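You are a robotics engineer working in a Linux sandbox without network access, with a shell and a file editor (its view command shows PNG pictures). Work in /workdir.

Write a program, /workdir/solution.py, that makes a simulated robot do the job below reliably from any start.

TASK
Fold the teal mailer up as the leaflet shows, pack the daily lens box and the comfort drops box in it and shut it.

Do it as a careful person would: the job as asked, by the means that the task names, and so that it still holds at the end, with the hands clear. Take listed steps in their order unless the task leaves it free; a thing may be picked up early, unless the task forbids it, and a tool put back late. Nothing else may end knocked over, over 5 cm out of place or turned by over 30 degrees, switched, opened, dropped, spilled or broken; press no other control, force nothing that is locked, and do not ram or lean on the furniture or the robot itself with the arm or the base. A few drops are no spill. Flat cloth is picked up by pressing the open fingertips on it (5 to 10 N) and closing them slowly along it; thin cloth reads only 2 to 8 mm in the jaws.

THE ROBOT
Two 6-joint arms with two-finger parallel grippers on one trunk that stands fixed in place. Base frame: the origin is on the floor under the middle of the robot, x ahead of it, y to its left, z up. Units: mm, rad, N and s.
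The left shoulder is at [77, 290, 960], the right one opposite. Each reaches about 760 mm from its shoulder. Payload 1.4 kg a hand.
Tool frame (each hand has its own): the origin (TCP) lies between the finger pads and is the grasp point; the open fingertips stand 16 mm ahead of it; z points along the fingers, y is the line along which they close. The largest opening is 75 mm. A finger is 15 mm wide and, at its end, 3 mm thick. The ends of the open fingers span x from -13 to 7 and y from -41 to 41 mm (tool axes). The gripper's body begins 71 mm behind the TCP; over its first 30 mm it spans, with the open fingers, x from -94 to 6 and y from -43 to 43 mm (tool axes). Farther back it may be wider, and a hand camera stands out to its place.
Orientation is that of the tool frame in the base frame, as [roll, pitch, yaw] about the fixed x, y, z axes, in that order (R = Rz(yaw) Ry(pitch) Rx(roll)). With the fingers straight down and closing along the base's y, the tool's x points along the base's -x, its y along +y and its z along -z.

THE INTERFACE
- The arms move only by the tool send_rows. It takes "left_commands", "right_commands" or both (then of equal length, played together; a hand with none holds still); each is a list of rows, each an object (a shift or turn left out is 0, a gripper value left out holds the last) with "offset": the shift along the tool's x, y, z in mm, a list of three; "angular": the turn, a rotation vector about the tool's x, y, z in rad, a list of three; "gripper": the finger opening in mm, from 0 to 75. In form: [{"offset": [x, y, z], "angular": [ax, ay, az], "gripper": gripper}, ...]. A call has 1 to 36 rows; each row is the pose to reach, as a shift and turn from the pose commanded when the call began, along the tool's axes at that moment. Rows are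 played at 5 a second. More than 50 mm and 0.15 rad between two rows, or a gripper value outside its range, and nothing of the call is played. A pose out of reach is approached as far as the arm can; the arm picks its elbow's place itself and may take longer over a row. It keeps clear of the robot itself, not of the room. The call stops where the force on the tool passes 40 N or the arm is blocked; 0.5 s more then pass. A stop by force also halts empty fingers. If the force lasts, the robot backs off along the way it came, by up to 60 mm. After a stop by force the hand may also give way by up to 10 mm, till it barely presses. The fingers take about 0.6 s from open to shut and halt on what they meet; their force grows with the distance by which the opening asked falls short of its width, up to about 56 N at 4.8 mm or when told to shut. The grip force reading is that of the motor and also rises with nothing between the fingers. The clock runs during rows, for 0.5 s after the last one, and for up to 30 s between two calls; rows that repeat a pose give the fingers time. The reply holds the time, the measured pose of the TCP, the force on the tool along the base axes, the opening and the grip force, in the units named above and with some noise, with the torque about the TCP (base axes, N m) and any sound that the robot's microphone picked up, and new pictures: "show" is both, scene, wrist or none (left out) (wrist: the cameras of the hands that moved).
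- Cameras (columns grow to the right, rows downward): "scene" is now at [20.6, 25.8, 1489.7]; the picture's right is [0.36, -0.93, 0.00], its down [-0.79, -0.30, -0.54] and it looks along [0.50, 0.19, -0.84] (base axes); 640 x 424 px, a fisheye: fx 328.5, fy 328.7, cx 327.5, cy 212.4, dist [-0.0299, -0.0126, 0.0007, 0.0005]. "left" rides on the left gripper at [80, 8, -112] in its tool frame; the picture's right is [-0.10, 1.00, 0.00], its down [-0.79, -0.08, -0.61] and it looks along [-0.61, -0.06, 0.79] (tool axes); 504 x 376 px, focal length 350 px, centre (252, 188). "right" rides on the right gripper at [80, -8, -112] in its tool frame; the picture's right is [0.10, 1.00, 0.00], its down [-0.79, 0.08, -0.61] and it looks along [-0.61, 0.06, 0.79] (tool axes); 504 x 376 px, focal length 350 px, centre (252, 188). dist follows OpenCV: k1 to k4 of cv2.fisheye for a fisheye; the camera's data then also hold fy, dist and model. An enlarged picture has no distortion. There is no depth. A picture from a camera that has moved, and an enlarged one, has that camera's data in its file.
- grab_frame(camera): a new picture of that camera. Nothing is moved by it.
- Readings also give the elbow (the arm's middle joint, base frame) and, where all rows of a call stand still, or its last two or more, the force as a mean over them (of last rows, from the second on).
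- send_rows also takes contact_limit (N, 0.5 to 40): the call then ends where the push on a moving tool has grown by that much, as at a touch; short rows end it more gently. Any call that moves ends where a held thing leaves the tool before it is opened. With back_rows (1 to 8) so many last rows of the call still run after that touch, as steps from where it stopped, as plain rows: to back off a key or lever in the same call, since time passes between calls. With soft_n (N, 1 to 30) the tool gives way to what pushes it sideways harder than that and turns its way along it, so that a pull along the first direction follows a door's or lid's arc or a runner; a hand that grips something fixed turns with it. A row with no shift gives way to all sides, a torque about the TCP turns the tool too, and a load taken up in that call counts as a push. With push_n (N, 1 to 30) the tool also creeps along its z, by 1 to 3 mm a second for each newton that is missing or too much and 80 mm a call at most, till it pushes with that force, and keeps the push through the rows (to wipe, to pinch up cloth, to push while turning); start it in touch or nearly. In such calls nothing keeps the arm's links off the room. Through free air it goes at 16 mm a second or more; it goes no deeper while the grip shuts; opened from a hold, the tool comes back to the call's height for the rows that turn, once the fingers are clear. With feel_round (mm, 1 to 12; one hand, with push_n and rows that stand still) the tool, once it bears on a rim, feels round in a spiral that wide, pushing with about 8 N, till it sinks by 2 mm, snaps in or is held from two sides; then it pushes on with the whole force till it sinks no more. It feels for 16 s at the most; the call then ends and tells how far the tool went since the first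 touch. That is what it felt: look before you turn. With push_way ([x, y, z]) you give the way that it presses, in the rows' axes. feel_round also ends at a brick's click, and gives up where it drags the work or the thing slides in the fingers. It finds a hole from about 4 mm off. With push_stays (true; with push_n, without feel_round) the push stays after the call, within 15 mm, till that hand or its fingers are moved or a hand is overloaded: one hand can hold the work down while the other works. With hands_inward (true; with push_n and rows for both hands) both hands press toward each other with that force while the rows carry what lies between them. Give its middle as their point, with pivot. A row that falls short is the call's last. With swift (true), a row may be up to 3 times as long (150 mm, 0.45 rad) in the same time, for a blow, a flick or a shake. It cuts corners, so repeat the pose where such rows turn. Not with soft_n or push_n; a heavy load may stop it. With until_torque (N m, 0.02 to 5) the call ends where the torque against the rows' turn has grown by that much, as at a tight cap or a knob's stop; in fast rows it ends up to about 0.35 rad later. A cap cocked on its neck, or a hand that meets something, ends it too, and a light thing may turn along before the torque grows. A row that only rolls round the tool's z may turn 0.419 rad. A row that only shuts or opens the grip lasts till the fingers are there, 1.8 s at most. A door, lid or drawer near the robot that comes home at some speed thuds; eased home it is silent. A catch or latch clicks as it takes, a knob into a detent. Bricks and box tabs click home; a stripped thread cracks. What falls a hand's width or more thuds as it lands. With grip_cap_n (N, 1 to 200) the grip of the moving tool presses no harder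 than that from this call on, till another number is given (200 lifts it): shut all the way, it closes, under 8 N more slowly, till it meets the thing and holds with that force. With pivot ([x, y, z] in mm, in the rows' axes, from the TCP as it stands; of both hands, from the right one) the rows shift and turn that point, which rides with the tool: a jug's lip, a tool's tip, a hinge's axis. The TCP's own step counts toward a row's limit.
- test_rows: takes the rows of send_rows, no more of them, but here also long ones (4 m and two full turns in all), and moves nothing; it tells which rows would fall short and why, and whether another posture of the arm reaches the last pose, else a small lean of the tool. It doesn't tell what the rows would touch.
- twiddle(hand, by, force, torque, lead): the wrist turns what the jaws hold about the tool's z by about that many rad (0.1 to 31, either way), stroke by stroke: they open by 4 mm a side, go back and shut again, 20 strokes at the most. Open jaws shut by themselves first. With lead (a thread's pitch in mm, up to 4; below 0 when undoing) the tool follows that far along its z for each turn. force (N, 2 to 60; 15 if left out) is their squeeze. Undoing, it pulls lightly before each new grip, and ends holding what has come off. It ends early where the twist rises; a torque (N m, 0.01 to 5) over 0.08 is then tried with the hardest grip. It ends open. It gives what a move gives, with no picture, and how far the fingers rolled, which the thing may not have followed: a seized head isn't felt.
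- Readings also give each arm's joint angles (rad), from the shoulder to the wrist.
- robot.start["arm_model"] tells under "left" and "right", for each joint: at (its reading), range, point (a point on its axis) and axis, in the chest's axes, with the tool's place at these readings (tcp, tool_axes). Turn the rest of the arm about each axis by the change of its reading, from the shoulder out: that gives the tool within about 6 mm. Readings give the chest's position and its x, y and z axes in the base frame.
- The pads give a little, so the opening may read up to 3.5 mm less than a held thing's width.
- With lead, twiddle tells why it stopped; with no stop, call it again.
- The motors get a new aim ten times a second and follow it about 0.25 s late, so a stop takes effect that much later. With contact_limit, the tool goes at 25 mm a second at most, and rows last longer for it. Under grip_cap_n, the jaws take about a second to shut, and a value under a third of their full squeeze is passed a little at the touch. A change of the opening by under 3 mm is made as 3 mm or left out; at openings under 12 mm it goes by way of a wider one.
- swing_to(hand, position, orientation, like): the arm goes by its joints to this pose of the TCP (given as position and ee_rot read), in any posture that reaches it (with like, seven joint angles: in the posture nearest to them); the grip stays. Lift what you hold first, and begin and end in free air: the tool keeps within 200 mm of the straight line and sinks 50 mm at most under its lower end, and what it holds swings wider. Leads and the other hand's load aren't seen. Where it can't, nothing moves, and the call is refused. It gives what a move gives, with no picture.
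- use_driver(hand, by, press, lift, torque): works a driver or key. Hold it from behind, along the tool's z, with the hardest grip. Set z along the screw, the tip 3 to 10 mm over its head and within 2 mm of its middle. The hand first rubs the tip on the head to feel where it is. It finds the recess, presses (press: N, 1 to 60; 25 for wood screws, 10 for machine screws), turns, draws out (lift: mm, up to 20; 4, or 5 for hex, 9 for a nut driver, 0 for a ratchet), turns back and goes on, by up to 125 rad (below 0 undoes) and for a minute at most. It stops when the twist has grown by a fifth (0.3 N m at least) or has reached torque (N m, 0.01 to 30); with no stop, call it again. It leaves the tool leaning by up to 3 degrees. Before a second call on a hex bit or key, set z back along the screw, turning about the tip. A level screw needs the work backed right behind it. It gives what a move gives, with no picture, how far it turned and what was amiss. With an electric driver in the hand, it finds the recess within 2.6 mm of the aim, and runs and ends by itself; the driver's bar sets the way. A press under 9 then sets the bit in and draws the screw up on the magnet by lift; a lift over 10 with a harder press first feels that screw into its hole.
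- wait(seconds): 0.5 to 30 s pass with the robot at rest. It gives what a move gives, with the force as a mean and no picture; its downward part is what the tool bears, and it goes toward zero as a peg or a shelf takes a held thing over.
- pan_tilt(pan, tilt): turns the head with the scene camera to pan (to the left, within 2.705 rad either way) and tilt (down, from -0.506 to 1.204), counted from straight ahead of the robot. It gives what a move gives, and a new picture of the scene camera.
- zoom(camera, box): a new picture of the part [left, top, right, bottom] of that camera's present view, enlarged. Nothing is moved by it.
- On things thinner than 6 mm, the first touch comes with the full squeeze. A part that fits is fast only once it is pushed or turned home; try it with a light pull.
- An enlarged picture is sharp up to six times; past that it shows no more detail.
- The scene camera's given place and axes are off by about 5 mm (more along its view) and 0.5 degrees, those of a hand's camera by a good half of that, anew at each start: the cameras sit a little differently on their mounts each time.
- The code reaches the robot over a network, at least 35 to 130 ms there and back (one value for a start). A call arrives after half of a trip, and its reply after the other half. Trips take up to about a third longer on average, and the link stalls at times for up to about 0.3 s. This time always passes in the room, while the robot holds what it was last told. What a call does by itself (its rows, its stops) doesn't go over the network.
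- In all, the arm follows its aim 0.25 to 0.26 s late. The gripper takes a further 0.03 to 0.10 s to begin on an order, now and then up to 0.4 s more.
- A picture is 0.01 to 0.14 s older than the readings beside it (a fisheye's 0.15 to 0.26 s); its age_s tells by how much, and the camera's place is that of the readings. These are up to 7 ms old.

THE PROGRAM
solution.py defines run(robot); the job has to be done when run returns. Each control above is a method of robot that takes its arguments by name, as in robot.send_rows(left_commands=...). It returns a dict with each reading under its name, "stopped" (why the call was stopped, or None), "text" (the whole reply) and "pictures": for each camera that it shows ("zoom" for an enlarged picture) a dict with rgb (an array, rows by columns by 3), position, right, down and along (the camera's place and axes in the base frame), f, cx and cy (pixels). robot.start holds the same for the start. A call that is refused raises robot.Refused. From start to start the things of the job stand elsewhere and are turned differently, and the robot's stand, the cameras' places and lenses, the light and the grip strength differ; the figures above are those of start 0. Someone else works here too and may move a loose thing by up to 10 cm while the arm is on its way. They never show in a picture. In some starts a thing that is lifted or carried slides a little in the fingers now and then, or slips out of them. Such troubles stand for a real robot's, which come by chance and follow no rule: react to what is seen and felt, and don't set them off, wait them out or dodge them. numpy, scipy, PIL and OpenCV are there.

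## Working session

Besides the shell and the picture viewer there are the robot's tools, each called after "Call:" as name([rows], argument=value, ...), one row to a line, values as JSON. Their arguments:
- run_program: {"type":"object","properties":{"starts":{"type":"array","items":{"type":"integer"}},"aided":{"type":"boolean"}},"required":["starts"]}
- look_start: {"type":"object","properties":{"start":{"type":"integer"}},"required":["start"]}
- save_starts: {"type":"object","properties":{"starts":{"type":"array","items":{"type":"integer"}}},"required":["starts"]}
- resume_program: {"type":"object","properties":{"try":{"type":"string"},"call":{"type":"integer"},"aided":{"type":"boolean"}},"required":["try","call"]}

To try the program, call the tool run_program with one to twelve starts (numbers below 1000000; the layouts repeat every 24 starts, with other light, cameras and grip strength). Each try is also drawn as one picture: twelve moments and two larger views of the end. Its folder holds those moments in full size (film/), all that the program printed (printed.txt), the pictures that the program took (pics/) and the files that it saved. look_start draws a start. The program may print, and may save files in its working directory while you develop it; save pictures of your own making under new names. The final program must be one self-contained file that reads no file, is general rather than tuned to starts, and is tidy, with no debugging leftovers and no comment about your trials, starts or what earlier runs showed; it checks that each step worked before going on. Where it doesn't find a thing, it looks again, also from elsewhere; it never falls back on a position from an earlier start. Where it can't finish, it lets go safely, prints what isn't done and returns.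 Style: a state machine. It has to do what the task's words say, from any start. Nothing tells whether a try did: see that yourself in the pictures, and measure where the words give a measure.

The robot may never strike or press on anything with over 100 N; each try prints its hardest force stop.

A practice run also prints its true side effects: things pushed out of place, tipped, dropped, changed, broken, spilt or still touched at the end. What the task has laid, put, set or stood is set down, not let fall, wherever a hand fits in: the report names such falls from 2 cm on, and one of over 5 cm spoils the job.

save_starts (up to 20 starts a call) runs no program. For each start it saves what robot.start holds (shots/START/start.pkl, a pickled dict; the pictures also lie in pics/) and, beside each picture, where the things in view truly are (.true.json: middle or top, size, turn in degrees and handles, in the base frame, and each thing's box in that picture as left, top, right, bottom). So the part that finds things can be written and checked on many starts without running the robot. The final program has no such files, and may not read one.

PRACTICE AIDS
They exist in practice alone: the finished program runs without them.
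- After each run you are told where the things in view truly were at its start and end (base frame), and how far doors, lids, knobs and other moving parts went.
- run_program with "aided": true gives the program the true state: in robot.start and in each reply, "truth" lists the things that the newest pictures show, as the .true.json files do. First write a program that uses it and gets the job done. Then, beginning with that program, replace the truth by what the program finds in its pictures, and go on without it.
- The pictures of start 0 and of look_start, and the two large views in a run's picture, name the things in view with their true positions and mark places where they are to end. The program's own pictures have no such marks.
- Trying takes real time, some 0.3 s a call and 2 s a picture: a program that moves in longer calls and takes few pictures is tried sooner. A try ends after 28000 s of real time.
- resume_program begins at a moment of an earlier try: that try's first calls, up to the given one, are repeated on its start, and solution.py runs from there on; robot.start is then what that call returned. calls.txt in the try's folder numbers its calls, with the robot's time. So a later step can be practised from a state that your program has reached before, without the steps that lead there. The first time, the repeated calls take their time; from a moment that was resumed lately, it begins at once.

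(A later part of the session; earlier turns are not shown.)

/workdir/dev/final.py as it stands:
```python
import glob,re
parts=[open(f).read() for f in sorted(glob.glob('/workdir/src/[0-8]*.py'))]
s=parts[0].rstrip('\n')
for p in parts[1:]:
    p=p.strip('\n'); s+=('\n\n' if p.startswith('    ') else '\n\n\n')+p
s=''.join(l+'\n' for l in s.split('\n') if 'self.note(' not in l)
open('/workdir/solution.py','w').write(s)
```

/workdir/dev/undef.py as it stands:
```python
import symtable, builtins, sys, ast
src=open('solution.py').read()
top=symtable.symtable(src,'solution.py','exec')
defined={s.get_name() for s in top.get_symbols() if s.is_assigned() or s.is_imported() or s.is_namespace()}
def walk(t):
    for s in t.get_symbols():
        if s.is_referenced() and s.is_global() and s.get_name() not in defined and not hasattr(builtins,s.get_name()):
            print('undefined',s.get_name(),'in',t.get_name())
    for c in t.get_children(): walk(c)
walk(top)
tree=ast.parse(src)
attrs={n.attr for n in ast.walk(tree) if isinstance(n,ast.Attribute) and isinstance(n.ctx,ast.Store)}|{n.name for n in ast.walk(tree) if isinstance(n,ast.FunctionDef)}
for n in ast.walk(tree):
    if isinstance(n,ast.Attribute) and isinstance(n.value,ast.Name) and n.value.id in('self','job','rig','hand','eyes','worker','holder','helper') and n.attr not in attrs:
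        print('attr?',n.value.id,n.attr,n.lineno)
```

```bash
cd /workdir && cat src/62_close.py
```

```text
    # ------------------------------------------------------------ packing

    def inside_lid(self, side, angle, push=0.0):
        """The hand of that side with its fingertips against the inner face of the lid."""
        spot, inward = outer_face('lid', {'back': 90, 'lid': angle}, 200, 35)
        axes = leaning(*(np.interp(angle, [-45, -20, 0], row) for row in ([-30, -25, -21], [55, 61, 70], [160, 158, 155])))
        return self.on_side(Way(touching(spot + CARD * inward, axes, -inward), 0, -inward * push), side)

    def open_lid(self):
        """Bends the lid back, out of the wrists' way."""
        side = self.roomier_side(lambda side: [self.inside_lid(side, angle).pose for angle in (14, -42)])
        rig, worker, holder = self.rig, self.hands[side], self.hands[-side]
        self.hold_front(holder)
        self.travel(worker, self.inside_lid(side, 14).pose, 0)
        self.expect({'lid': -16})
        rig.strive(worker, [self.inside_lid(side, angle, np.clip(-angle / 4, 0, 3)) for angle in steps(7, -42, 7)], 6, stride=3)
        self.note('opened')
        rig.wait(3)
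        rig.ease(worker, [self.inside_lid(side, angle) for angle in steps(-42, 0, 7)])
        self.park(worker)
        self.let_go_front(holder)

    def in_the_way(self, product, pose):
        """Whether a product that lies there would hinder the blank or the hands."""
        corners = pose.map(np.array(list(every((-0.5, 0.5), (-0.5, 0.5), [0]))) * product.size)
        near = np.linalg.norm(corners - self.mailer.pose.p, axis=1).min() < 250 and not self.latched
        return near or np.abs(self.bench.local(corners)[:, 1]).min() < 335

    def under_hand(self, hand, product, expected, tolerance):
        """Where the hand's camera shows a product that should lie there."""
        seen = find_product(product, self.eyes.from_hand(hand), expected.p[2], expected)
        if seen is None or np.dot(seen.gap(expected), [1, 100]) > tolerance:
            raise Trouble(f'the {product.name} is not where it was')
        return seen

    def pick_up(self, product):
        """Takes a product by its long sides, looking as the hand comes down. Returns the hand, and its pose on the product."""
        rig, lying = self.rig, self.find(product)
        hand = self.hands[1 if lying.p[1] > self.bench.p[1] else -1]
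        grasp = max((GRASP, flat(0, 0, 180).then(GRASP)),
                    key=lambda grasp: hand.margin(lying.then(grasp).shifted(Z * 70)))
        self.hover(hand, lying.then(grasp), 75, 70)
        lying = self.under_hand(hand, product, lying, 30)
        rig.move(hand, lying.then(grasp).shifted(Z * 26), pace=15)
        rig.settle(hand)
        lying = self.lying[product] = self.under_hand(hand, product, lying, 15)
        rig.follow({hand: [Way(lying.then(grasp))]}, pace=3, contact_limit=11)
        if hand.pose().p[2] > lying.then(grasp).p[2] + 7:
            raise Trouble('the fingers came down on something')
        self.under_hand(hand, product, lying, 12)
        self.carried = (hand, [lying.then(grasp).shifted(Z * height) for height in (20, 0)])
        rig.set_grip(hand, 0, newtons=10)
        rig.wait(1)
        self.check_grip(product)
        return hand, grasp

    def check_grip(self, product):
        self.note('grip', product)
        if abs(self.carried[0].width + 1.5 - product.size[1]) > 6:
            self.carried = None
            raise Trouble(f'the {product.name} is not between the fingers')

    def slid(self, hand, product, grasp):
        """How far a product is seen to have slid lengthwise in the fingers."""
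        held = hand.pose().then(grasp.inverted())
        with suppress(Trouble):     # glare may hide its print
            return held.R[:, 0] * held.local(self.under_hand(hand, product, flat(*held.p[:2], yaw_of(held), held.p[2]), 35).p)[0]
        return np.zeros(3)

    def carry(self, product, poses):
        """Takes a held product through some poses of the hand, and keeps the way back."""
        hand, way_back = self.carried
        for pose in poses:
            self.rig.move(hand, pose, pace=25)
            self.check_grip(product)
            way_back.insert(0, pose)

    def set_down(self, product, pose, rise):
        rig, hand = self.rig, self.carried[0]
        rig.move(hand, pose.shifted(Z * 8), pace=15)
        rig.settle(hand)
        rig.move(hand, pose, pace=4, hold=1)
        self.note('down')
        self.carried = None
        rig.set_grip(hand, product.size[1] + 9)
        self.lift(hand, by=Z * rise)

    def move_aside(self, product):
        """Lays a product on the nearest free spot that is out of the way."""
        hand, grasp = self.pick_up(product)
        clutter, lying = stacked(self.clutter), self.lying[product]
        spots = [on_table(x, self.bench.p[1] + hand.side * v, 0 if grasp is GRASP else 180)
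                 for x, v in every(steps(self.edge.p[0] + 80, 440, 20), (385, 405, 425, 445))]
        spots = [spot for spot in spots if not self.in_the_way(product, spot)
                 and distances(clutter, spot.map(np.outer((-40, 0, 40), X))).min() > 55]
        if not spots:
            raise Trouble(f'there is no room for the {product.name}')
        spot = min(spots, key=lambda spot: np.linalg.norm(spot.p - [350, lying.p[1], TABLE]))
        self.carry(product, [pose.then(grasp).shifted(Z * 16) for pose in (lying, spot)])
        self.lying[product] = spot
        self.set_down(product, spot.then(grasp), 35)

    def floor(self):
        """How high over the table the next product is to lie in the mailer."""
        return CARD + sum(product.size[2] for product in self.packed)

    def pack(self, product):
        """Sets a product down in the mailer, on those that are in it."""
        hand, grasp = self.pick_up(product)

        def at(u, v, z, yaw=-90):
            return self.mailer.pose.then(flat(u, v * hand.side, yaw * hand.side, z)).then(GRASP)

        self.carry(product, [hand.aim.pose.shifted(Z * 16), at(-5, 215, 16, 0), at(-5, 190, 85), at(4, 0, 85)])
        self.rig.settle(hand)
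        self.confirm()
        slid = self.slid(hand, product, grasp)
        self.carry(product, [at(4, 0, height).shifted(-slid) for height in (85, self.floor() + 16)])
        self.note('over', hand.name)
        self.set_down(product, at(4, 0, self.floor()).shifted(-slid), 80 - self.floor())

    def lies_inside(self, product):
        """Whether the head sees a product lie flat in the mailer."""
        seen = find_product(product, self.eyes.from_head(self.mailer.pose.at(0, 0, self.floor()), 110), TABLE + self.floor())
        return seen is not None and (np.abs(self.mailer.pose.local(seen.p))[:2] < (28, 32)).all()

    # ------------------------------------------------------------ wings and tuck

    def behind_wing(self, side, angle, push=0.0):
        """The hand of that side with its fingertips against the outer face of a wing."""
        axes = leaning(*(np.interp(angle, [-30, 0, 40, 80, 115, 150], row) for row in WING_LEANS))
        spot, inward = outer_face(('wing', 1), {'back': 90, 'lid': self.mailer.angles['lid'], ('wing', 1): max(angle, 0)}, 176, 114)
        return self.on_side(Way(touching(spot + min(angle, 0) * 0.7 * inward, axes, inward), 0, inward * push), side)

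    def crease_wing(self, side):
        """Folds a wing far in, so that it springs back to about square."""
        rig, worker, holder = self.rig, self.hands[side], self.hands[-side]
        self.hold_front(holder)
        start = self.behind_wing(side, -30).pose
        self.travel(worker, start.shifted(self.way(0, 30 * side, 5)), 0)
        rig.move(worker, start, pace=15)
        self.expect({('wing', side): 85})
        rig.go({worker: [self.behind_wing(side, angle, np.clip(angle / 6, 0, 3)) for angle in steps(-30, 20, 8)]})
        rig.strive(worker, [self.behind_wing(side, angle, 4) for angle in steps(28, 152, 8)], 9, stride=3)
        self.note('over')
        rig.wait(6)
        rig.ease(worker, [self.behind_wing(side, angle) for angle in steps(150, 60, 8)])
        self.lift(worker, by=self.way(-5, 30 * side, 10))
        self.let_go_front(holder)

    def astride_tuck(self, side, lid, tuck):
        """The hand of that side with a corner of the tuck between its fingers."""
        frame = Mailer(ORIGIN, {'back': 90, 'lid': lid, 'tuck': tuck}).frames()['tuck']
        return self.placed(frame.then(placing(np.array([250, 48, CARD / 2]), pointing([-sind(32), -cosd(32), 0], Z))), side)

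    def crease_tuck(self):
        """Pinches the tuck and bends it in, then draws the lid upright by it."""
        side = self.roomier_side(lambda side: [self.astride_tuck(side, self.mailer.angles['lid'], 0)])
        rig, worker, holder = self.rig, self.hands[side], self.hands[-side]
        self.hold_front(holder)
        lid, first = self.mailer.angles['lid'], self.mailer.angles['tuck']
        pose = self.astride_tuck(side, lid, first)
        self.travel(worker, pose.shifted(self.way(0, 36 * side, 0)), 45)
        rig.move(worker, pose, pace=15)
        self.pinch(worker)
        self.expect({'lid': -5, 'tuck': 55})
        rig.strive(worker, [Way(self.astride_tuck(side, *angles)) for angles in between((lid, first), (-25, 102), 8)[1:]], 6, stride=4)
        self.note('bent')
        rig.wait(2)
        rig.strive(worker, [Way(self.astride_tuck(side, -25 + 31 * share, 102 - 40 * share))
                            for share in steps(0.2, 1, 0.2)], 6, stride=3)
        self.note('up')
        rig.wait(5)
        rig.ease(worker, [Way(self.astride_tuck(side, 6 - 12 * share, 62 - 7 * share)) for share in steps(0, 1, 0.25)])
        self.tuck_set = True
        rig.set_grip(worker, 40)
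        self.lift(worker, by=self.way(0, 45 * side, 0))
        self.let_go_front(holder)

    # ------------------------------------------------------------ shutting

    def astride_corner(self, side, lid, tuck, reach, push=0.0):
        """The hand of that side with one fingertip on the tuck, so far from its crease, and the other on or over the lid."""
        angles = {'back': 90, 'lid': lid, 'tuck': tuck}
        on_tuck, on_lid = outer_face('tuck', angles, 219.5 + reach, -15)[0], outer_face('lid', angles, 117.5 + LID_REACH, -15)[0]
        span = on_lid - on_tuck
        tilt, grip = max(np.degrees(np.arctan2(span[2], span[0])), -6), np.linalg.norm(span)
        push = push * np.array([np.interp(lid, [30, 60], [-0.5, 1.5]), 0, -3.5])
        return self.on_side(Way(placing(on_tuck, across_lid(tilt), (7, -grip / 2, 16)), grip, push), side)

    def on_lid(self, side, lid, tilt, grip):
        """The hand of that side with its far fingertip on the lid."""
        spot, inward = outer_face('lid', {'back': 90, 'lid': lid}, 117.5 + LID_REACH, -15)
        return self.on_side(Way(placing(spot, across_lid(tilt), (7, grip / 2, 16)), grip, 3 * inward), side)

    def behind_back_wall(self, side):
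        """The hand of that side with its fingertips behind the back wall."""
        return self.placed(touching(np.array([55.5, 15, 50]), leaning(-97, 68, 180), -X), side)

    def rim_shows(self, side):
        """Whether the front wall's cut edge shows on that side, as it does unless the tuck lies over it."""
        rim = self.mailer.pose.map(np.array([[(u, v * side, 64.5) for v in range(44, 62, 2)] for u in steps(-64, -46, 0.5)]))
        picture = self.eyes.from_head(rim, 100)
        self.note('rim %.2f' % sample(picture.teal, picture.project(rim)).mean(1).min())
        return sample(picture.teal, picture.project(rim)).mean(1).min() < 0

    def tucked(self):
        """Whether the tuck's end is inside the front wall."""
        angles = self.mailer.angles
        return angles['lid'] > 60 and angles['lid'] + angles['tuck'] > 160

    def under_tuck(self, side, lid, push=0.0):
        """The hand of that side with its fingertips under the bent tuck, clear of it unless they push."""
        spot, inward = outer_face('tuck', {'back': 90, 'lid': lid, 'tuck': self.mailer.angles['tuck']}, 256, 52)
        return self.on_side(Way(placing(spot + 17 * inward, leaning(-80, 75, 170)), 0, -inward * push), side)

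    def reopen_lid(self):
        """Lifts a lid that is half down, with its tuck outside, upright again."""
        side, lid = (1 if self.mailer.pose.p[1] > 0 else -1), self.mailer.angles['lid']
        rig, worker, holder = self.rig, self.hands[side], self.hands[-side]
        self.hold_down(holder, self.placed(touching(np.array([-38, 85, 66]), leaning(-88, 60, 160), -Z), -side), 0, 10)
        under = self.under_tuck(side, lid + 5).pose
        self.travel(worker, under.shifted(self.way(0, 55 * side, 10)), 0)
        rig.move(worker, under, pace=12)
        self.note('under')
        rig.strive(worker, [self.under_tuck(side, angle, np.clip((lid - angle) / 12, 0, 2))
                            for angle in steps(lid, -32, 6)], 6, stride=3)
        self.note('opened')
        rig.wait(5)
        rig.ease(worker, [self.under_tuck(side, angle) for angle in steps(-32, 14, 6)])
        self.expect({'lid': -5, 'tuck': 47})
        self.lid_down = self.tuck_set = False
        self.lift(worker, by=self.way(0, 55 * side, 10))
        self.lift(holder, by=self.way(0, -30 * side, 25))

    def swing_lid(self, worker, helper):
        """Swings the lid down with its tuck bent far enough to pass inside the front wall. Returns whether it did."""
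        rig, side, lid, tuck = self.rig, worker.side, self.mailer.angles['lid'], self.mailer.angles['tuck']
        start, stop = self.astride_corner(side, lid, tuck, 25), self.behind_back_wall(-side).shifted(self.way(-2, 0, 0))
        self.travel(helper, stop.shifted(self.way(28, -40 * side, 10)), 0)
        self.hover(worker, start.pose, start.grip)
        self.confirm()
        rig.go({helper: [Way(stop.shifted(self.way(11, 0, 0))), Way(stop)]}, pace=6)
        rig.settle(helper)
        self.look()
        rig.move(worker, self.astride_corner(side, lid, tuck, 25).pose.shifted(Z * 5), pace=12)
        rig.settle(worker)
        self.lid_down = True
        self.lock({('wing', 1): 88, ('wing', -1): 88})
        for a, b in pairs([(lid, tuck, 25), *(corner for corner in LID_WAY if corner[0] > lid)]):
            corners = between(a, b, 4)
            rig.strive(worker, [self.astride_corner(side, *corner, min((corner[0] - lid) / 12, 1)) for corner in corners], 8,
                       helper=[Way(stop, push=self.way(np.interp(corner[0], [34, 58], [0, -1]), 0, 0)) for corner in corners])
            self.note('%d,%d' % b[:2])
            if b[1] > 90:
                self.lock({'lid': b[0], 'tuck': b[1]})
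                self.look()
        rig.go({worker: [self.on_lid(side, *corner) for corner in ((68, 32, 38), (70, 18, 46), (72, 8, 54))],
                helper: [Way(stop)]}, pace=4)
        self.lock({'lid': 70, 'tuck': 104})
        with suppress(Trouble):     # a tuck that stands out spoils the fit
            self.look()
        self.note('in')
        return self.rim_shows(-side)

    def shut_lid(self):
        """Gets the tuck inside the front wall, presses the lid home and holds it there until its crease has set."""
        side = 1 if self.mailer.pose.p[1] > 0 else -1
        rig, worker, helper, lid, tucked = self.rig, self.hands[side], self.hands[-side], self.mailer.angles['lid'], self.tucked()
        if tucked:
            self.hover(worker, self.on_lid(side, lid, 8, 54).pose, 54)
            self.confirm()
        elif not self.swing_lid(worker, helper):
            self.lock({'lid': 47, 'tuck': 55})
            rig.ease(worker, [self.on_lid(side, angle, 8, 54) for angle in steps(72, 25, 6)])
            raise Trouble('the tuck went down outside the front wall')
        self.lock({'lid': 91, 'tuck': 88})
        rig.strive(worker, [self.on_lid(side, angle, 8, 54) for angle in steps(74, 92, 3)], 15)
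        self.note('pressed')
        if np.linalg.norm(worker.lag()) > 6:
            raise Trouble('the lid does not go home')
        rig.wait(25)
        self.lid_home = True
        self.lift(worker, by=self.way(-10, 30 * side, 110))
        if not tucked:
            self.lift(helper, by=self.way(28, -40 * side, 10))
```

```bash
cd /workdir && python3 dev/undef.py | grep -v 'self [pR]'; timeout 550 python3 dev/mock2.py 0 3 9 10 2>&1 | tail -12 | cut -c1-200; python3 dev/final.py && python3 -m py_compile solution.py && cp solution.py backup/solution_078.py && tar czf backup/src_078.tgz src dev && wc -l solution.py && awk 'length>135' solution.py | wc -l; grep -n 'note(' solution.py | head
```

```text
undefined D in cal
undefined D in find_product
undefined D in fit_lid
0 18 steps 789 s; cpu 7 ['Done: the mailer is folded, packed and shut.'] ['Done: the mailer is folded, packed and shut.'] {}
3 19 steps 807 s; cpu 7 ['Done: the mailer is folded, packed and shut.'] ['Done: the mailer is folded, packed and shut.'] {}
9 19 steps 811 s; cpu 7 ['Done: the mailer is folded, packed and shut.'] ['Done: the mailer is folded, packed and shut.'] {}
10 17 steps 774 s; cpu 6 ['Done: the mailer is folded, packed and shut.'] ['Done: the mailer is folded, packed and shut.'] {}
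2095 solution.py
0
```

Call:
run_program(starts=[17,18,19,20], aided=false)

```text
start 17: the program ran to its end; ended at 1182 s after 1396 calls; force stops 1, the hardest at 40 N; side effects: none; picture: runs/079_start17/film.png
truly, at the start (base frame, mm): teal mailer middle [431.0, 64.0, 741.0], turned -57.0 degrees; daily lens box middle [423.0, 368.0, 750.0], turned 48.0 degrees; teal mailer inside top [434.0, 66.0, 743.0], turned -57.0 degrees; comfort drops box middle [387.0, -348.0, 749.0], turned 66.0 degrees; teal mailer left wall top middle [347.0, 194.0, 741.0], turned to 0.0 degrees (shut 90.0, open 0.0); teal mailer left outer wall middle [366.0, 165.0, 741.0], turned to -0.0 degrees (shut 90.0, open 0.0); teal mailer left inner wall middle [329.0, 223.0, 741.0], turned to 0.0 degrees (shut 90.0, open 0.0); teal mailer left front ear middle [302.0, 110.0, 741.0], turned to -0.0 degrees (shut 90.0, open 0.0); teal mailer left back ear middle [443.0, 201.0, 741.0], turned to 0.0 degrees (shut 90.0, open 0.0); teal mailer front wall middle [360.0, 18.0, 741.0], turned to 0.0 degrees (shut 90.0, open 0.0); teal mailer back wall middle [503.0, 110.0, 741.0], turned to -0.0 degrees (shut 90.0, open 0.0); teal mailer left lid wing middle [519.0, 240.0, 741.0], turned to 0.0 degrees (shut 90.0, open 0.0); teal mailer lid middle [574.0, 156.0, 741.0], turned to -0.0 degrees (shut 90.0, open 0.0); teal mailer right front ear middle [419.0, -73.0, 741.0], turned to -0.0 degrees (shut 90.0, open 0.0); teal mailer right outer wall middle [496.0, -37.0, 741.0], turned to -0.0 degrees (shut 90.0, open 0.0); teal mailer right back ear middle [561.0, 18.0, 741.0], turned to 0.0 degrees (shut 90.0, open 0.0)
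truly, at the end (base frame, mm): teal mailer middle [373.0, 58.0, 741.0], turned -87.0 degrees; daily lens box middle [379.0, 65.0, 753.0], turned -88.0 degrees; mailing box middle [593.0, -417.0, 770.0], turned -109.0 degrees; teal mailer left wall top middle [369.0, 143.0, 805.0], turned to 81.6 degrees (shut 90.0, open 0.0); teal mailer left front ear middle [338.0, 142.0, 772.0], turned to 89.5 degrees (shut 90.0, open 0.0); teal mailer left outer wall middle [369.0, 146.0, 773.0], turned to 89.6 degrees (shut 90.0, open 0.0); teal mailer left inner wall middle [369.0, 139.0, 775.0], turned to 97.7 degrees (shut 90.0, open 0.0); teal mailer left lid wing middle [370.0, 135.0, 779.0], turned to 89.1 degrees (shut 90.0, open 0.0); orange t-shirt middle [602.0, 487.0, 768.0], its own corners (two of the hem, then the upper outer ends) [[539.0, 505.0, 742.0], [568.0, 418.0, 742.0], [598.0, 391.0, 741.0], [558.0, 569.0, 741.0]], the middle of its top edge [702.0, 466.0, 742.0], 20% lying open
truly, parts that move: teal mailer left wall top turns from 90 (shut) to 0 (open) degrees: 0 at the start, -0.3 to 99.2 on the way, 81.6 at the end; teal mailer left outer wall turns from 90 (shut) to 0 (open) degrees: -0 at the start, -0 to 90.4 on the way, 89.6 at the end; teal mailer left inner wall turns from 90 (shut) to 0 (open) degrees: 0 at the start, 0 to 107.1 on the way, 97.7 at the end; teal mailer left front ear turns from 90 (shut) to 0 (open) degrees: -0 at the start, -27.9 to 153.4 on the way, 89.5 at the end; teal mailer left back ear turns from 90 (shut) to 0 (open) degrees: 0 at the start, -5.4 to 151.6 on the way, 89.5 at the end; teal mailer front wall turns from 90 (shut) to 0 (open) degrees: 0 at the start, -3.6 to 146.9 on the way, 89.3 at the end; teal mailer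 back wall turns from 90 (shut) to 0 (open) degrees: -0 at the start, -0.6 to 102.3 on the way, 91 at the end; teal mailer left lid wing turns from 90 (shut) to 0 (open) degrees: 0 at the start, 0 to 143.5 on the way, 89.1 at the end
Step: survey the table
Step: lay the daily lens box aside
Step: raise the back wall
Trouble: a move would fall short: right hand would fall short: row 6, 7, 8, 9 (row 6: the arm would meet the robot's body; short by 7.0 mm and 0.035 rad; no clear posture reaches the last pose from here; it does with the tool turned by [-0.14, 0.209, -0.052] rad about the base axes)
Step: raise the back wall
Step: bring the mailer within reach
Step: raise the front wall
Step: fold the front wall up
Step: fold the back wall up
Step: fold the left ears in
Step: fold the right ears in
Step: roll the left side wall in
Step: roll the right side wall in
Step: bend the lid back
Step: pack the daily lens box
Step: pack the comfort drops box
Step: bend the left wing in
Step: bring the mailer within reach
Step: bend the right wing in
Step: bend the tuck
Step: shut the lid
Done: the mailer is folded, packed and shut.

start 18: the program ran to its end; ended at 399 s after 485 calls; force stops 0; side effects: none; picture: runs/079_start18/film.png
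truly, at the start (base frame, mm): teal mailer middle [383.0, -78.0, 741.0], turned -79.0 degrees; daily lens box middle [391.0, 225.0, 750.0], turned 70.0 degrees; teal mailer inside top [387.0, -77.0, 743.0], turned -79.0 degrees; comfort drops box middle [364.0, -347.0, 749.0], turned -16.0 degrees; teal mailer left front ear middle [280.0, 12.0, 741.0], turned to -0.0 degrees (shut 90.0, open 0.0); teal mailer right wall top middle [414.0, -229.0, 741.0], turned to 0.0 degrees (shut 90.0, open 0.0); teal mailer right inner wall middle [421.0, -263.0, 741.0], turned to 0.0 degrees (shut 90.0, open 0.0); teal mailer right front ear middle [322.0, -201.0, 741.0], turned to -0.0 degrees (shut 90.0, open 0.0); teal mailer right outer wall middle [407.0, -195.0, 741.0], turned to -0.0 degrees (shut 90.0, open 0.0); teal mailer left wall top middle [353.0, 74.0, 741.0], turned to 0.0 degrees (shut 90.0, open 0.0); teal mailer left outer wall middle [360.0, 40.0, 741.0], turned to -0.0 degrees (shut 90.0, open 0.0); teal mailer left inner wall middle [346.0, 108.0, 741.0], turned to 0.0 degrees (shut 90.0, open 0.0); teal mailer front wall middle [300.0, -94.0, 741.0], turned to 0.0 degrees (shut 90.0, open 0.0); teal mailer right back ear middle [487.0, -168.0, 741.0], turned to 0.0 degrees (shut 90.0, open 0.0); teal mailer left back ear middle [444.0, 46.0, 741.0], turned to 0.0 degrees (shut 90.0, open 0.0); teal mailer back wall middle [467.0, -61.0, 741.0], turned to -0.0 degrees (shut 90.0, open 0.0)
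truly, at the end (base frame, mm): teal mailer middle [383.0, -78.0, 741.0], turned -79.0 degrees; daily lens box middle [391.0, 225.0, 750.0], turned 70.0 degrees; teal mailer inside top [387.0, -77.0, 743.0], turned -79.0 degrees; comfort drops box middle [364.0, -347.0, 749.0], turned -16.0 degrees; teal mailer right inner wall middle [421.0, -263.0, 741.0], turned to 0.0 degrees (shut 90.0, open 0.0); orange t-shirt middle [552.0, 387.0, 768.0], its own corners (two of the hem, then the upper outer ends) [[489.0, 405.0, 742.0], [518.0, 318.0, 742.0], [548.0, 291.0, 741.0], [508.0, 469.0, 741.0]], the middle of its top edge [652.0, 366.0, 742.0], 20% lying open; teal mailer right front ear middle [322.0, -201.0, 741.0], turned to -0.0 degrees (shut 90.0, open 0.0); teal mailer right wall top middle [414.0, -229.0, 741.0], turned to 0.0 degrees (shut 90.0, open 0.0); mailing box middle [560.0, -449.0, 770.0], turned 121.0 degrees; teal mailer right outer wall middle [407.0, -195.0, 741.0], turned to -0.0 degrees (shut 90.0, open 0.0); teal mailer left inner wall middle [346.0, 108.0, 741.0], turned to 0.0 degrees (shut 90.0, open 0.0); teal mailer front wall middle [300.0, -94.0, 741.0], turned to 0.0 degrees (shut 90.0, open 0.0); teal mailer right back ear middle [487.0, -168.0, 741.0], turned to 0.0 degrees (shut 90.0, open 0.0); teal mailer left wall top middle [353.0, 74.0, 741.0], turned to 0.0 degrees (shut 90.0, open 0.0)
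truly, parts that move: teal mailer left front ear turns from 90 (shut) to 0 (open) degrees: -0 at the start, -0 to -0 on the way, -0 at the end; teal mailer right wall top turns from 90 (shut) to 0 (open) degrees: 0 at the start, 0 to 0 on the way, 0 at the end; teal mailer right inner wall turns from 90 (shut) to 0 (open) degrees: 0 at the start, 0 to 0 on the way, 0 at the end; teal mailer right front ear turns from 90 (shut) to 0 (open) degrees: -0 at the start, -0 to -0 on the way, -0 at the end; teal mailer right outer wall turns from 90 (shut) to 0 (open) degrees: -0 at the start, -0 to -0 on the way, -0 at the end; teal mailer left wall top turns from 90 (shut) to 0 (open) degrees: 0 at the start, 0 to 0 on the way, 0 at the end; teal mailer left outer wall turns from 90 (shut) to 0 (open) degrees: -0 at the start, -0 to -0 on the way, -0 at the end; teal mailer left inner wall turns from 90 (shut) to 0 (open) degrees: 0 at the start, 0 to 0 on the way, 0 at the end
Step: survey the table
Trouble: the table's edge is not to be seen
Step: survey the table
Trouble: the table's edge is not to be seen
Step: survey the table
Trouble: the table's edge is not to be seen
Step: survey the table
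Trouble: the table's edge is not to be seen
Not done: survey the table and what comes after it.

start 19: the program ran to its end; ended at 1208 s after 1324 calls; force stops 0; side effects: none; picture: runs/079_start19/film.png
truly, at the start (base frame, mm): teal mailer middle [464.0, -35.0, 741.0], turned -99.0 degrees; daily lens box middle [461.0, 265.0, 750.0], turned 135.0 degrees; teal mailer inside top [468.0, -35.0, 743.0], turned -99.0 degrees; comfort drops box middle [482.0, -377.0, 749.0], turned -83.0 degrees; teal mailer left front ear middle [398.0, 86.0, 741.0], turned to -0.0 degrees (shut 90.0, open 0.0); teal mailer front wall middle [380.0, -21.0, 741.0], turned to 0.0 degrees (shut 90.0, open 0.0); teal mailer left outer wall middle [483.0, 84.0, 741.0], turned to -0.0 degrees (shut 90.0, open 0.0); teal mailer right front ear middle [364.0, -129.0, 741.0], turned to -0.0 degrees (shut 90.0, open 0.0); teal mailer left wall top middle [488.0, 118.0, 741.0], turned to 0.0 degrees (shut 90.0, open 0.0); teal mailer left inner wall middle [494.0, 152.0, 741.0], turned to 0.0 degrees (shut 90.0, open 0.0); teal mailer right outer wall middle [446.0, -153.0, 741.0], turned to -0.0 degrees (shut 90.0, open 0.0); teal mailer left back ear middle [564.0, 60.0, 741.0], turned to 0.0 degrees (shut 90.0, open 0.0); teal mailer back wall middle [549.0, -48.0, 741.0], turned to -0.0 degrees (shut 90.0, open 0.0); teal mailer right wall top middle [440.0, -188.0, 741.0], turned to 0.0 degrees (shut 90.0, open 0.0); teal mailer right inner wall middle [435.0, -221.0, 741.0], turned to 0.0 degrees (shut 90.0, open 0.0); teal mailer right back ear middle [531.0, -155.0, 741.0], turned to 0.0 degrees (shut 90.0, open 0.0)
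truly, at the end (base frame, mm): teal mailer middle [391.0, -48.0, 741.0], turned -90.0 degrees; teal mailer right wall top middle [391.0, -133.0, 805.0], turned to 80.6 degrees (shut 90.0, open 0.0); teal mailer right front ear middle [360.0, -133.0, 772.0], turned to 89.5 degrees (shut 90.0, open 0.0); teal mailer right outer wall middle [391.0, -136.0, 773.0], turned to 89.6 degrees (shut 90.0, open 0.0); teal mailer right inner wall middle [391.0, -129.0, 775.0], turned to 98.7 degrees (shut 90.0, open 0.0); teal mailer right lid wing middle [392.0, -125.0, 779.0], turned to 89.1 degrees (shut 90.0, open 0.0); mailing box middle [651.0, -442.0, 770.0], turned -170.0 degrees; orange t-shirt middle [652.0, 387.0, 768.0], its own corners (two of the hem, then the upper outer ends) [[589.0, 405.0, 742.0], [618.0, 318.0, 742.0], [648.0, 291.0, 741.0], [608.0, 469.0, 741.0]], the middle of its top edge [752.0, 366.0, 742.0], 20% lying open; teal mailer lid middle [391.0, -48.0, 802.0], turned to 91.5 degrees (shut 90.0, open 0.0); teal mailer front wall middle [336.0, -48.0, 773.0], turned to 89.4 degrees (shut 90.0, open 0.0); teal mailer tuck flap middle [339.0, -48.0, 772.0], turned to 88.1 degrees (shut 90.0, open 0.0)
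truly, parts that move: teal mailer left front ear turns from 90 (shut) to 0 (open) degrees: -0 at the start, -42 to 154.9 on the way, 89.5 at the end; teal mailer front wall turns from 90 (shut) to 0 (open) degrees: 0 at the start, -3.4 to 150.3 on the way, 89.4 at the end; teal mailer left outer wall turns from 90 (shut) to 0 (open) degrees: -0 at the start, -0 to 90.9 on the way, 89.6 at the end; teal mailer right front ear turns from 90 (shut) to 0 (open) degrees: -0 at the start, -42 to 154.1 on the way, 89.5 at the end; teal mailer left wall top turns from 90 (shut) to 0 (open) degrees: 0 at the start, -0.2 to 99.5 on the way, 80.9 at the end; teal mailer left inner wall turns from 90 (shut) to 0 (open) degrees: 0 at the start, -0.1 to 109 on the way, 98.3 at the end; teal mailer right outer wall turns from 90 (shut) to 0 (open) degrees: -0 at the start, -0 to 90.4 on the way, 89.6 at the end; teal mailer left back ear turns from 90 (shut) to 0 (open) degrees: 0 at the start, -5.4 to 149.7 on the way, 89.5 at the end
Step: survey the table
Step: lay the daily lens box aside
Step: lay the comfort drops box aside
Step: raise the back wall
Step: raise the front wall
Step: fold the front wall up
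Step: fold the back wall up
Step: fold the left ears in
Step: fold the right ears in
Step: roll the left side wall in
Step: roll the right side wall in
Step: bend the lid back
Step: pack the daily lens box
Step: pack the comfort drops box
Step: bend the left wing in
Step: bend the right wing in
Step: bend the tuck
Step: shut the lid
Done: the mailer is folded, packed and shut.

start 20: the program ran to its end; ended at 1203 s after 1358 calls; force stops 0; side effects: none; picture: runs/079_start20/film.png
truly, at the start (base frame, mm): teal mailer middle [469.0, -33.0, 741.0], turned -61.0 degrees; daily lens box middle [454.0, 307.0, 750.0], turned -42.0 degrees; teal mailer inside top [472.0, -31.0, 743.0], turned -61.0 degrees; comfort drops box middle [452.0, -371.0, 749.0], turned 107.0 degrees; teal mailer left inner wall middle [376.0, 133.0, 741.0], turned to 0.0 degrees (shut 90.0, open 0.0); teal mailer left wall top middle [393.0, 103.0, 741.0], turned to 0.0 degrees (shut 90.0, open 0.0); teal mailer front wall middle [394.0, -74.0, 741.0], turned to 0.0 degrees (shut 90.0, open 0.0); teal mailer left front ear middle [342.0, 21.0, 741.0], turned to -0.0 degrees (shut 90.0, open 0.0); teal mailer left outer wall middle [410.0, 72.0, 741.0], turned to -0.0 degrees (shut 90.0, open 0.0); teal mailer right front ear middle [448.0, -169.0, 741.0], turned to -0.0 degrees (shut 90.0, open 0.0); teal mailer left back ear middle [489.0, 103.0, 741.0], turned to 0.0 degrees (shut 90.0, open 0.0); teal mailer right outer wall middle [527.0, -137.0, 741.0], turned to -0.0 degrees (shut 90.0, open 0.0); teal mailer right wall top middle [544.0, -168.0, 741.0], turned to 0.0 degrees (shut 90.0, open 0.0); teal mailer back wall middle [543.0, 9.0, 741.0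], turned to -0.0 degrees (shut 90.0, open 0.0); teal mailer right inner wall middle [561.0, -198.0, 741.0], turned to 0.0 degrees (shut 90.0, open 0.0); teal mailer left lid wing middle [568.0, 138.0, 741.0], turned to 0.0 degrees (shut 90.0, open 0.0)
truly, at the end (base frame, mm): teal mailer middle [389.0, -29.0, 741.0], turned -91.0 degrees; teal mailer right wall top middle [388.0, -114.0, 805.0], turned to 80.8 degrees (shut 90.0, open 0.0); teal mailer right front ear middle [357.0, -114.0, 772.0], turned to 89.5 degrees (shut 90.0, open 0.0); teal mailer right outer wall middle [388.0, -118.0, 773.0], turned to 89.6 degrees (shut 90.0, open 0.0); teal mailer right inner wall middle [388.0, -111.0, 775.0], turned to 98.5 degrees (shut 90.0, open 0.0); teal mailer right lid wing middle [389.0, -107.0, 779.0], turned to 89.1 degrees (shut 90.0, open 0.0); orange t-shirt middle [652.0, 437.0, 768.0], its own corners (two of the hem, then the upper outer ends) [[589.0, 455.0, 742.0], [618.0, 368.0, 742.0], [648.0, 341.0, 741.0], [608.0, 519.0, 741.0]], the middle of its top edge [752.0, 416.0, 742.0], 20% lying open
truly, parts that move: teal mailer left inner wall turns from 90 (shut) to 0 (open) degrees: 0 at the start, 0 to 107.2 on the way, 93.7 at the end; teal mailer left wall top turns from 90 (shut) to 0 (open) degrees: 0 at the start, 0 to 99.2 on the way, 85.6 at the end; teal mailer front wall turns from 90 (shut) to 0 (open) degrees: 0 at the start, -3.4 to 147.8 on the way, 89.4 at the end; teal mailer left front ear turns from 90 (shut) to 0 (open) degrees: -0 at the start, -31.1 to 151.1 on the way, 89.5 at the end; teal mailer left outer wall turns from 90 (shut) to 0 (open) degrees: -0 at the start, -0 to 90.5 on the way, 89.6 at the end; teal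 mailer right front ear turns from 90 (shut) to 0 (open) degrees: -0 at the start, -31.1 to 152.1 on the way, 89.5 at the end; teal mailer left back ear turns from 90 (shut) to 0 (open) degrees: 0 at the start, -1.2 to 153 on the way, 89.5 at the end; teal mailer right outer wall turns from 90 (shut) to 0 (open) degrees: -0 at the start, -0 to 90.4 on the way, 89.6 at the end
Step: survey the table
Step: lay the daily lens box aside
Step: lay the comfort drops box aside
Step: raise the back wall
Step: raise the front wall
Step: fold the front wall up
Step: fold the back wall up
Step: fold the left ears in
Step: fold the right ears in
Step: roll the left side wall in
Step: roll the right side wall in
Step: bend the lid back
Step: pack the daily lens box
Step: pack the comfort drops box
Step: bend the left wing in
Step: bring the mailer within reach
Step: bend the right wing in
Step: bend the tuck
Step: shut the lid
Done: the mailer is folded, packed and shut.
```

```bash
cd /workdir; ls runs/079_start18/pics | head -30; cat src/45_things.py; cat src/50_eyes.py
```

```text
000_left.json
000_left.png
000_right.json
000_right.png
000_scene.json
000_scene.png
010_scene.json
010_scene.png
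011_zoom.json
011_zoom.png
012_zoom.json
012_zoom.png
020_left.json
020_left.png
025_left.json
025_left.png
031_left.json
031_left.png
037_left.json
037_left.png
043_left.json
043_left.png
048_left.json
048_left.png
054_left.json
054_left.png
059_left.json
059_left.png
065_left.json
065_left.png


Product = namedtuple('Product', 'name size colour')
LENS = Product('daily lens box', (108, 52, 20), lambda red, green, blue: np.minimum(blue, 2 * red) - green)
DROPS = Product('comfort drops box', (90, 45, 19), lambda red, green, blue: green - np.maximum(red, blue))
PRODUCTS = (LENS, DROPS)


def print_probes(size):
    """Points on a product's coloured print, each with its share of the area as a vector square to the face."""
    length, width, height = size
    points, areas = [], []
    for low, high, normal in (((-0.5, 0.14, 1), (0.5, 0.5, 1), Z), ((-0.5, -0.5, 1), (0.5, -0.46, 1), Z),
                              ((-0.5, -0.5, 0.64), (0.5, -0.5, 1), -Y), ((-0.5, 0.5, 0), (0.5, 0.5, 1), Y),
                              ((-0.5, -0.5, 0), (-0.5, 0.5, 1), -X), ((0.5, -0.5, 0), (0.5, 0.5, 1), X)):
        span = np.subtract(high, low) * size
        counts = np.maximum(np.round(span / 2), 1).astype(int)
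        points.append(np.multiply(low, size) + (np.indices(counts).reshape(3, -1).T + 0.5) * span / counts)
        areas.append(np.tile(normal * span[span > 0].prod() / counts.prod(), (counts.prod(), 1)))
    return np.vstack(points), np.vstack(areas)


def find_product(product, picture, level=TABLE, expected=None):
    """The pose of a product that lies flat at some height, with its x along its length. None if it does not show."""
    vivid = product.colour(*cv2.split(picture.rgb)) / (picture.rgb.max(2) + 0.3)
    lettering = 2 * max(1, round(1.25 * picture.f / max(picture.pose.p[2] - level - product.size[2], 90))) + 1
    evidence = cv2.morphologyEx(np.clip((vivid - 0.08) / 0.08, -1, 1), cv2.MORPH_CLOSE, np.ones((lettering, lettering)))
    evidence = np.where(picture.glare, np.maximum(evidence, 0), evidence) * picture.clear
    points, areas = print_probes(product.size)

    def shown(x):
        pose = flat(*x, level)
        return picture.project(pose.map(points)), np.maximum(areas @ unit(pose.local(picture.pose.p)), 0)

    def cover(x):
        pixels, weights = shown(x)
        return weights @ sample(evidence, pixels)[:, 0]

    def centred(spot, yaw):
        pixels, weights = shown([*spot[:2], yaw])
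        return np.array([*(2 * spot - picture.on_level(weights @ pixels / weights.sum(), spot[2]))[:2], yaw])

    _, _, stats, middles = cv2.connectedComponentsWithStats(np.uint8(evidence > 0))
    blobs, marks = (picture.on_level(pixels, level + product.size[2]) for pixels in (
        middles[1:][np.argsort(-stats[1:, cv2.CC_STAT_AREA])[:3]], np.argwhere(evidence > 0)[:, ::-1]))
    spots = [*blobs, *(marks[near].mean(0) for blob in blobs if (near := np.linalg.norm(marks - blob, axis=1) < 85).any())]
    guesses = sorted((centred(spot, yaw) for spot in spots for yaw in range(0, 360, 10)), key=cover)[-6:]
    guesses += [] if expected is None else [np.array([*expected.p[:2], yaw_of(expected)])]
    best = max((climb(cover, guess, (8, 4, 2, 1, 0.5)) for guess in guesses), key=cover, default=None)
    return flat(*best, level) if best is not None and cover(best) > 0.25 * shown(best)[1].sum() else None


def climb(score, x, strides):
    """The nearest peak of a function, found in ever smaller strides."""
    for stride in strides:
        for _ in range(12):
            best = max([x, *(x + stride * np.eye(len(x))), *(x - stride * np.eye(len(x)))], key=score)
            if best is x:
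                break
            x = best
    return x


def find_edge(picture):
    """The table's front edge, where its dark side gives way to its top, with x pointing inward. None if it does not show."""
    across, along = np.arange(205, 360, 0.5), np.arange(-260, 261, 8.0)
    grid = np.stack(np.broadcast_arrays(across[:, None], along, 0), axis=-1)
    light, choices = np.log(picture.rgb.mean(2) + 0.02), []
    for yaw in steps(-8, 8, 0.25):
        profiles = sample(light, picture.project(on_table(0, 0, yaw).map(grid)))
        rises = np.percentile(profiles[6:] - profiles[:-6], 35, axis=1)
        choices.append((rises.max(), across[np.argmax(rises) + 3], yaw))
    rise, distance, yaw = max(choices)
    return on_table(distance * cosd(yaw), distance * sind(yaw), yaw) if rise > 0.1 else None


def find_clutter(picture):
    """Blocks over everything round the work that is of a warm colour and so is neither table, mailer nor product."""
    cells = np.array(list(every(range(330, 700, 30), range(-660, 661, 30), [TABLE])))
    red, _, blue = sample(cv2.blur(picture.rgb, (9, 9)), picture.project(cells))[:, 0].T
    return [(ORIGIN.shifted(cell + Z * 32), [25, 25, 32]) for cell in cells[red - blue > 0.25 * red + 0.03]]
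HEAD_TILT = 1.15
VIEW_RAY = np.array([-0.42, -0.04, 0.91])       # what the left hand's camera sees above the fingers, in tool axes
VIEWS_AN_ARM = 10

# One look at the flat blank from a hand: the joints' readings, and the camera's pose in the blank's frame.
Bearing = namedtuple('Bearing', 'hand joints blank camera')


class Eyes:
    """Takes pictures and places them in the frame in which the hands work."""

    def __init__(self, rig):
        self.rig, self.robot = rig, rig.robot
        self.scene = self.robot.start['pictures']['scene']
        self.fix = ORIGIN       # takes the scene camera from its given pose to its true one

    def turn_head(self, pan):
        """Looks down at the table, so many degrees to the left."""
        reply = self.rig.take(self.robot.pan_tilt(pan=float(np.radians(pan)), tilt=HEAD_TILT))
        self.scene, self.fix = reply['pictures']['scene'], ORIGIN

    def picture(self, data, pose, masked=True):
        picture = Picture(data, pose)
        for hand in self.rig.hands.values() if masked else ():
            picture.blank_out(*hand.balls(hand.pose(), max(hand.width, 0)))
        return picture

    def from_head(self, points, margin):
        """An enlarged picture of some points and of so many mm round them."""
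        scene, local = self.scene, self.fix.then(given_pose(self.scene)).local(np.reshape(points, (-1, 3)))
        sideways = np.linalg.norm(local[:, :2], axis=1, keepdims=True) + 1e-9
        pixels = [scene['cx'], scene['cy']] + scene['f'] * local[:, :2] / sideways * np.arctan2(sideways, local[:, 2:])
        middle = (pixels.min(0) + pixels.max(0)) / 2
        half = max(np.ptp(pixels, axis=0).max() / 2 + margin * scene['f'] / 750, 54)
        box = np.clip([middle - half, middle + half], 0, scene['rgb'].shape[1::-1])
        data = self.robot.zoom(camera='scene', box=box.ravel().tolist())['pictures']['zoom']
        return self.picture(data, self.fix.then(given_pose(data)))

    def overview(self):
        return self.from_head([(240, -480, TABLE), (240, 480, TABLE), (720, 0, TABLE)], 10)

    def from_hand(self, hand, masked=False):
        data = self.robot.grab_frame(camera=hand.name)['pictures'][hand.name]
        return self.picture(data, hand.pose().then(hand.mount), masked)

    def level(self, seen):
        """Corrects the scene camera so that a pose seen on the table comes to lie on it."""
        self.fix = levelled(seen).then(seen.inverted()).then(self.fix)

    def bearing(self, hand, blank):
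        """Finds the flat blank in the picture of a hand that stands still. None if it does not show well."""
        picture, leeway = self.from_hand(hand, masked=True), (25, 25, 20, 4, 4, 4)
        seen = locate(Mailer(blank), picture, 72, (-6, -3, 0, 3, 6))
        seen = refine(seen, picture, [], leeway, (24, 16, 10, 6), sharp=True)[0]
        seen, share = refine(seen, picture, [], leeway, (4, 3, 3), sharp=True)
        if share > 0.8 and len(Sight(seen, picture).borders()[0]) > 90:
            return Bearing(hand, hand.joints(hand.reading), blank, seen.pose.inverted().then(picture.pose))
        return None

    def calibrate(self, bearings):
        """Finds the joints' offsets, the cameras' mounts and the scene camera's shift that explain the bearings."""
        if min(sum(bearing.hand is hand for bearing in bearings) for hand in self.rig.hands.values()) < 6:
            raise Trouble('the hands\' cameras saw too little of the blank')
        first, centre = {hand: 12 * i for i, hand in enumerate(self.rig.hands.values())}, bearings[0].blank
        spread = np.array([*([0.03] * 6 + [3] * 3 + [0.006] * 3) * 2, 8, 8, 0.6])

        def unpack(x, hand):
            x = x[first[hand]:]
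            return x[:6], Pose(x[6:9], rotation(x[9:12])).then(hand.mount)

        def shift(x):
            return centre.then(flat(*x[24:])).then(centre.inverted())

        def misfits(x):
            rows = []
            for hand, q, blank, camera in bearings:
                offsets, mount = unpack(x, hand)
                borne, seen = forward(hand.side, q + offsets + sag(q)), shift(x).then(blank).then(camera).then(mount.inverted())
                rows.append([*borne.at(TIP) - seen.at(TIP), *200 * rotation_vector(borne.R @ seen.R.T)])
            return np.array(rows)

        x = spread * least_squares(lambda z: np.append(misfits(z * spread), 0.7 * z), np.zeros(27), loss='soft_l1').x
        if np.median(np.linalg.norm(misfits(x)[:, :3], axis=1)) > 3:
            raise Trouble('the views of the blank do not agree')
        for hand in first:
            hand.offsets, hand.mount = unpack(x, hand)
        self.fix = shift(x).then(self.fix)


def viewing(point, axes, distance):
    """The pose of the left hand with these axes whose camera sees a point from so far."""
    return placing(point, axes, np.array([80, 8, -112]) + distance * VIEW_RAY)


def calibration_views(hand, blank):
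    """Poses from which a hand sees the flat blank well, with its joints set as differently as can be."""
    side, views = hand.side, []
    for toward, tilt, camera, distance in every((-90, -45, 0, 90, 180), (0, 20, 35, 50), range(60, 241, 30), (280, 380)):
        pose = viewing(np.zeros(3), leaning(toward, tilt, camera), distance)
        steep, pose = (pose.R @ VIEW_RAY)[2] < -0.55, pose.mirrored(side).shifted(blank.at(50, 0, 0))
        if steep and hand.margin(pose) > 0.15:
            centres, radii = hand.balls(pose, 0)
            low, high = (centres - radii[:, None]).min(0), (centres + radii[:, None]).max(0)
            if low[2] > TABLE + 90 and low[0] > 130 and high[0] < blank.p[0] + 230 and max(-low[1] * side, -high[1] * side) < 330 \
                    and room_round((centres, radii), TRUNK) > 60:
                views.append(hand.joints(pose))
    views, chosen = np.array(views), [0]
    while len(chosen) < min(VIEWS_AN_ARM, len(views)):
        chosen.append(np.argmax(np.linalg.norm(views[:, None] - views[chosen], axis=2).min(1)))
    return [forward(side, q) for q in sorted(views[chosen], key=lambda q: q[5])]
```

View /workdir/runs/079_start18/pics/010_scene.png

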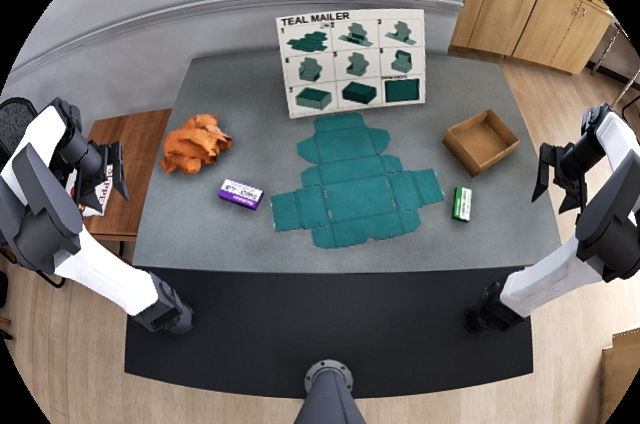

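```bash
cd /workdir && ls runs/079_start18/pics | grep zoom.png | tr '\n' ' '; ls shots; cat dev/u1.py | head -30
```

```text
011_zoom.png 012_zoom.png 076_zoom.png 139_zoom.png 142_zoom.png 143_zoom.png 144_zoom.png 152_zoom.png 153_zoom.png 213_zoom.png 271_zoom.png 274_zoom.png 275_zoom.png 276_zoom.png 280_zoom.png 281_zoom.png 338_zoom.png 395_zoom.png 398_zoom.png 399_zoom.png 400_zoom.png 404_zoom.png 405_zoom.png 461_zoom.png 517_zoom.png 520_zoom.png 521_zoom.png 522_zoom.png 0
1
10
11
2
3
4
5
6
7
8
9
# offline fits on the pictures of an unaided run
import sys,json,glob
exec(open('/workdir/backup/solution_069.py').read())
def load(run,n):
    j=json.load(open('/workdir/runs/%s/pics/%d_zoom.json'%(run,n))); j['rgb']=cv2.imread('/workdir/runs/%s/pics/%d_zoom.png'%(run,n))[...,::-1].copy()
    return j
if __name__=='__main__':
    run='069_start15'
    print(json.load(open('/workdir/runs/%s/pics/593_zoom.json'%run)))
    print(sorted(int(f.split('/')[-1].split('_')[0]) for f in glob.glob('/workdir/runs/%s/pics/*_zoom.png'%run)))
```

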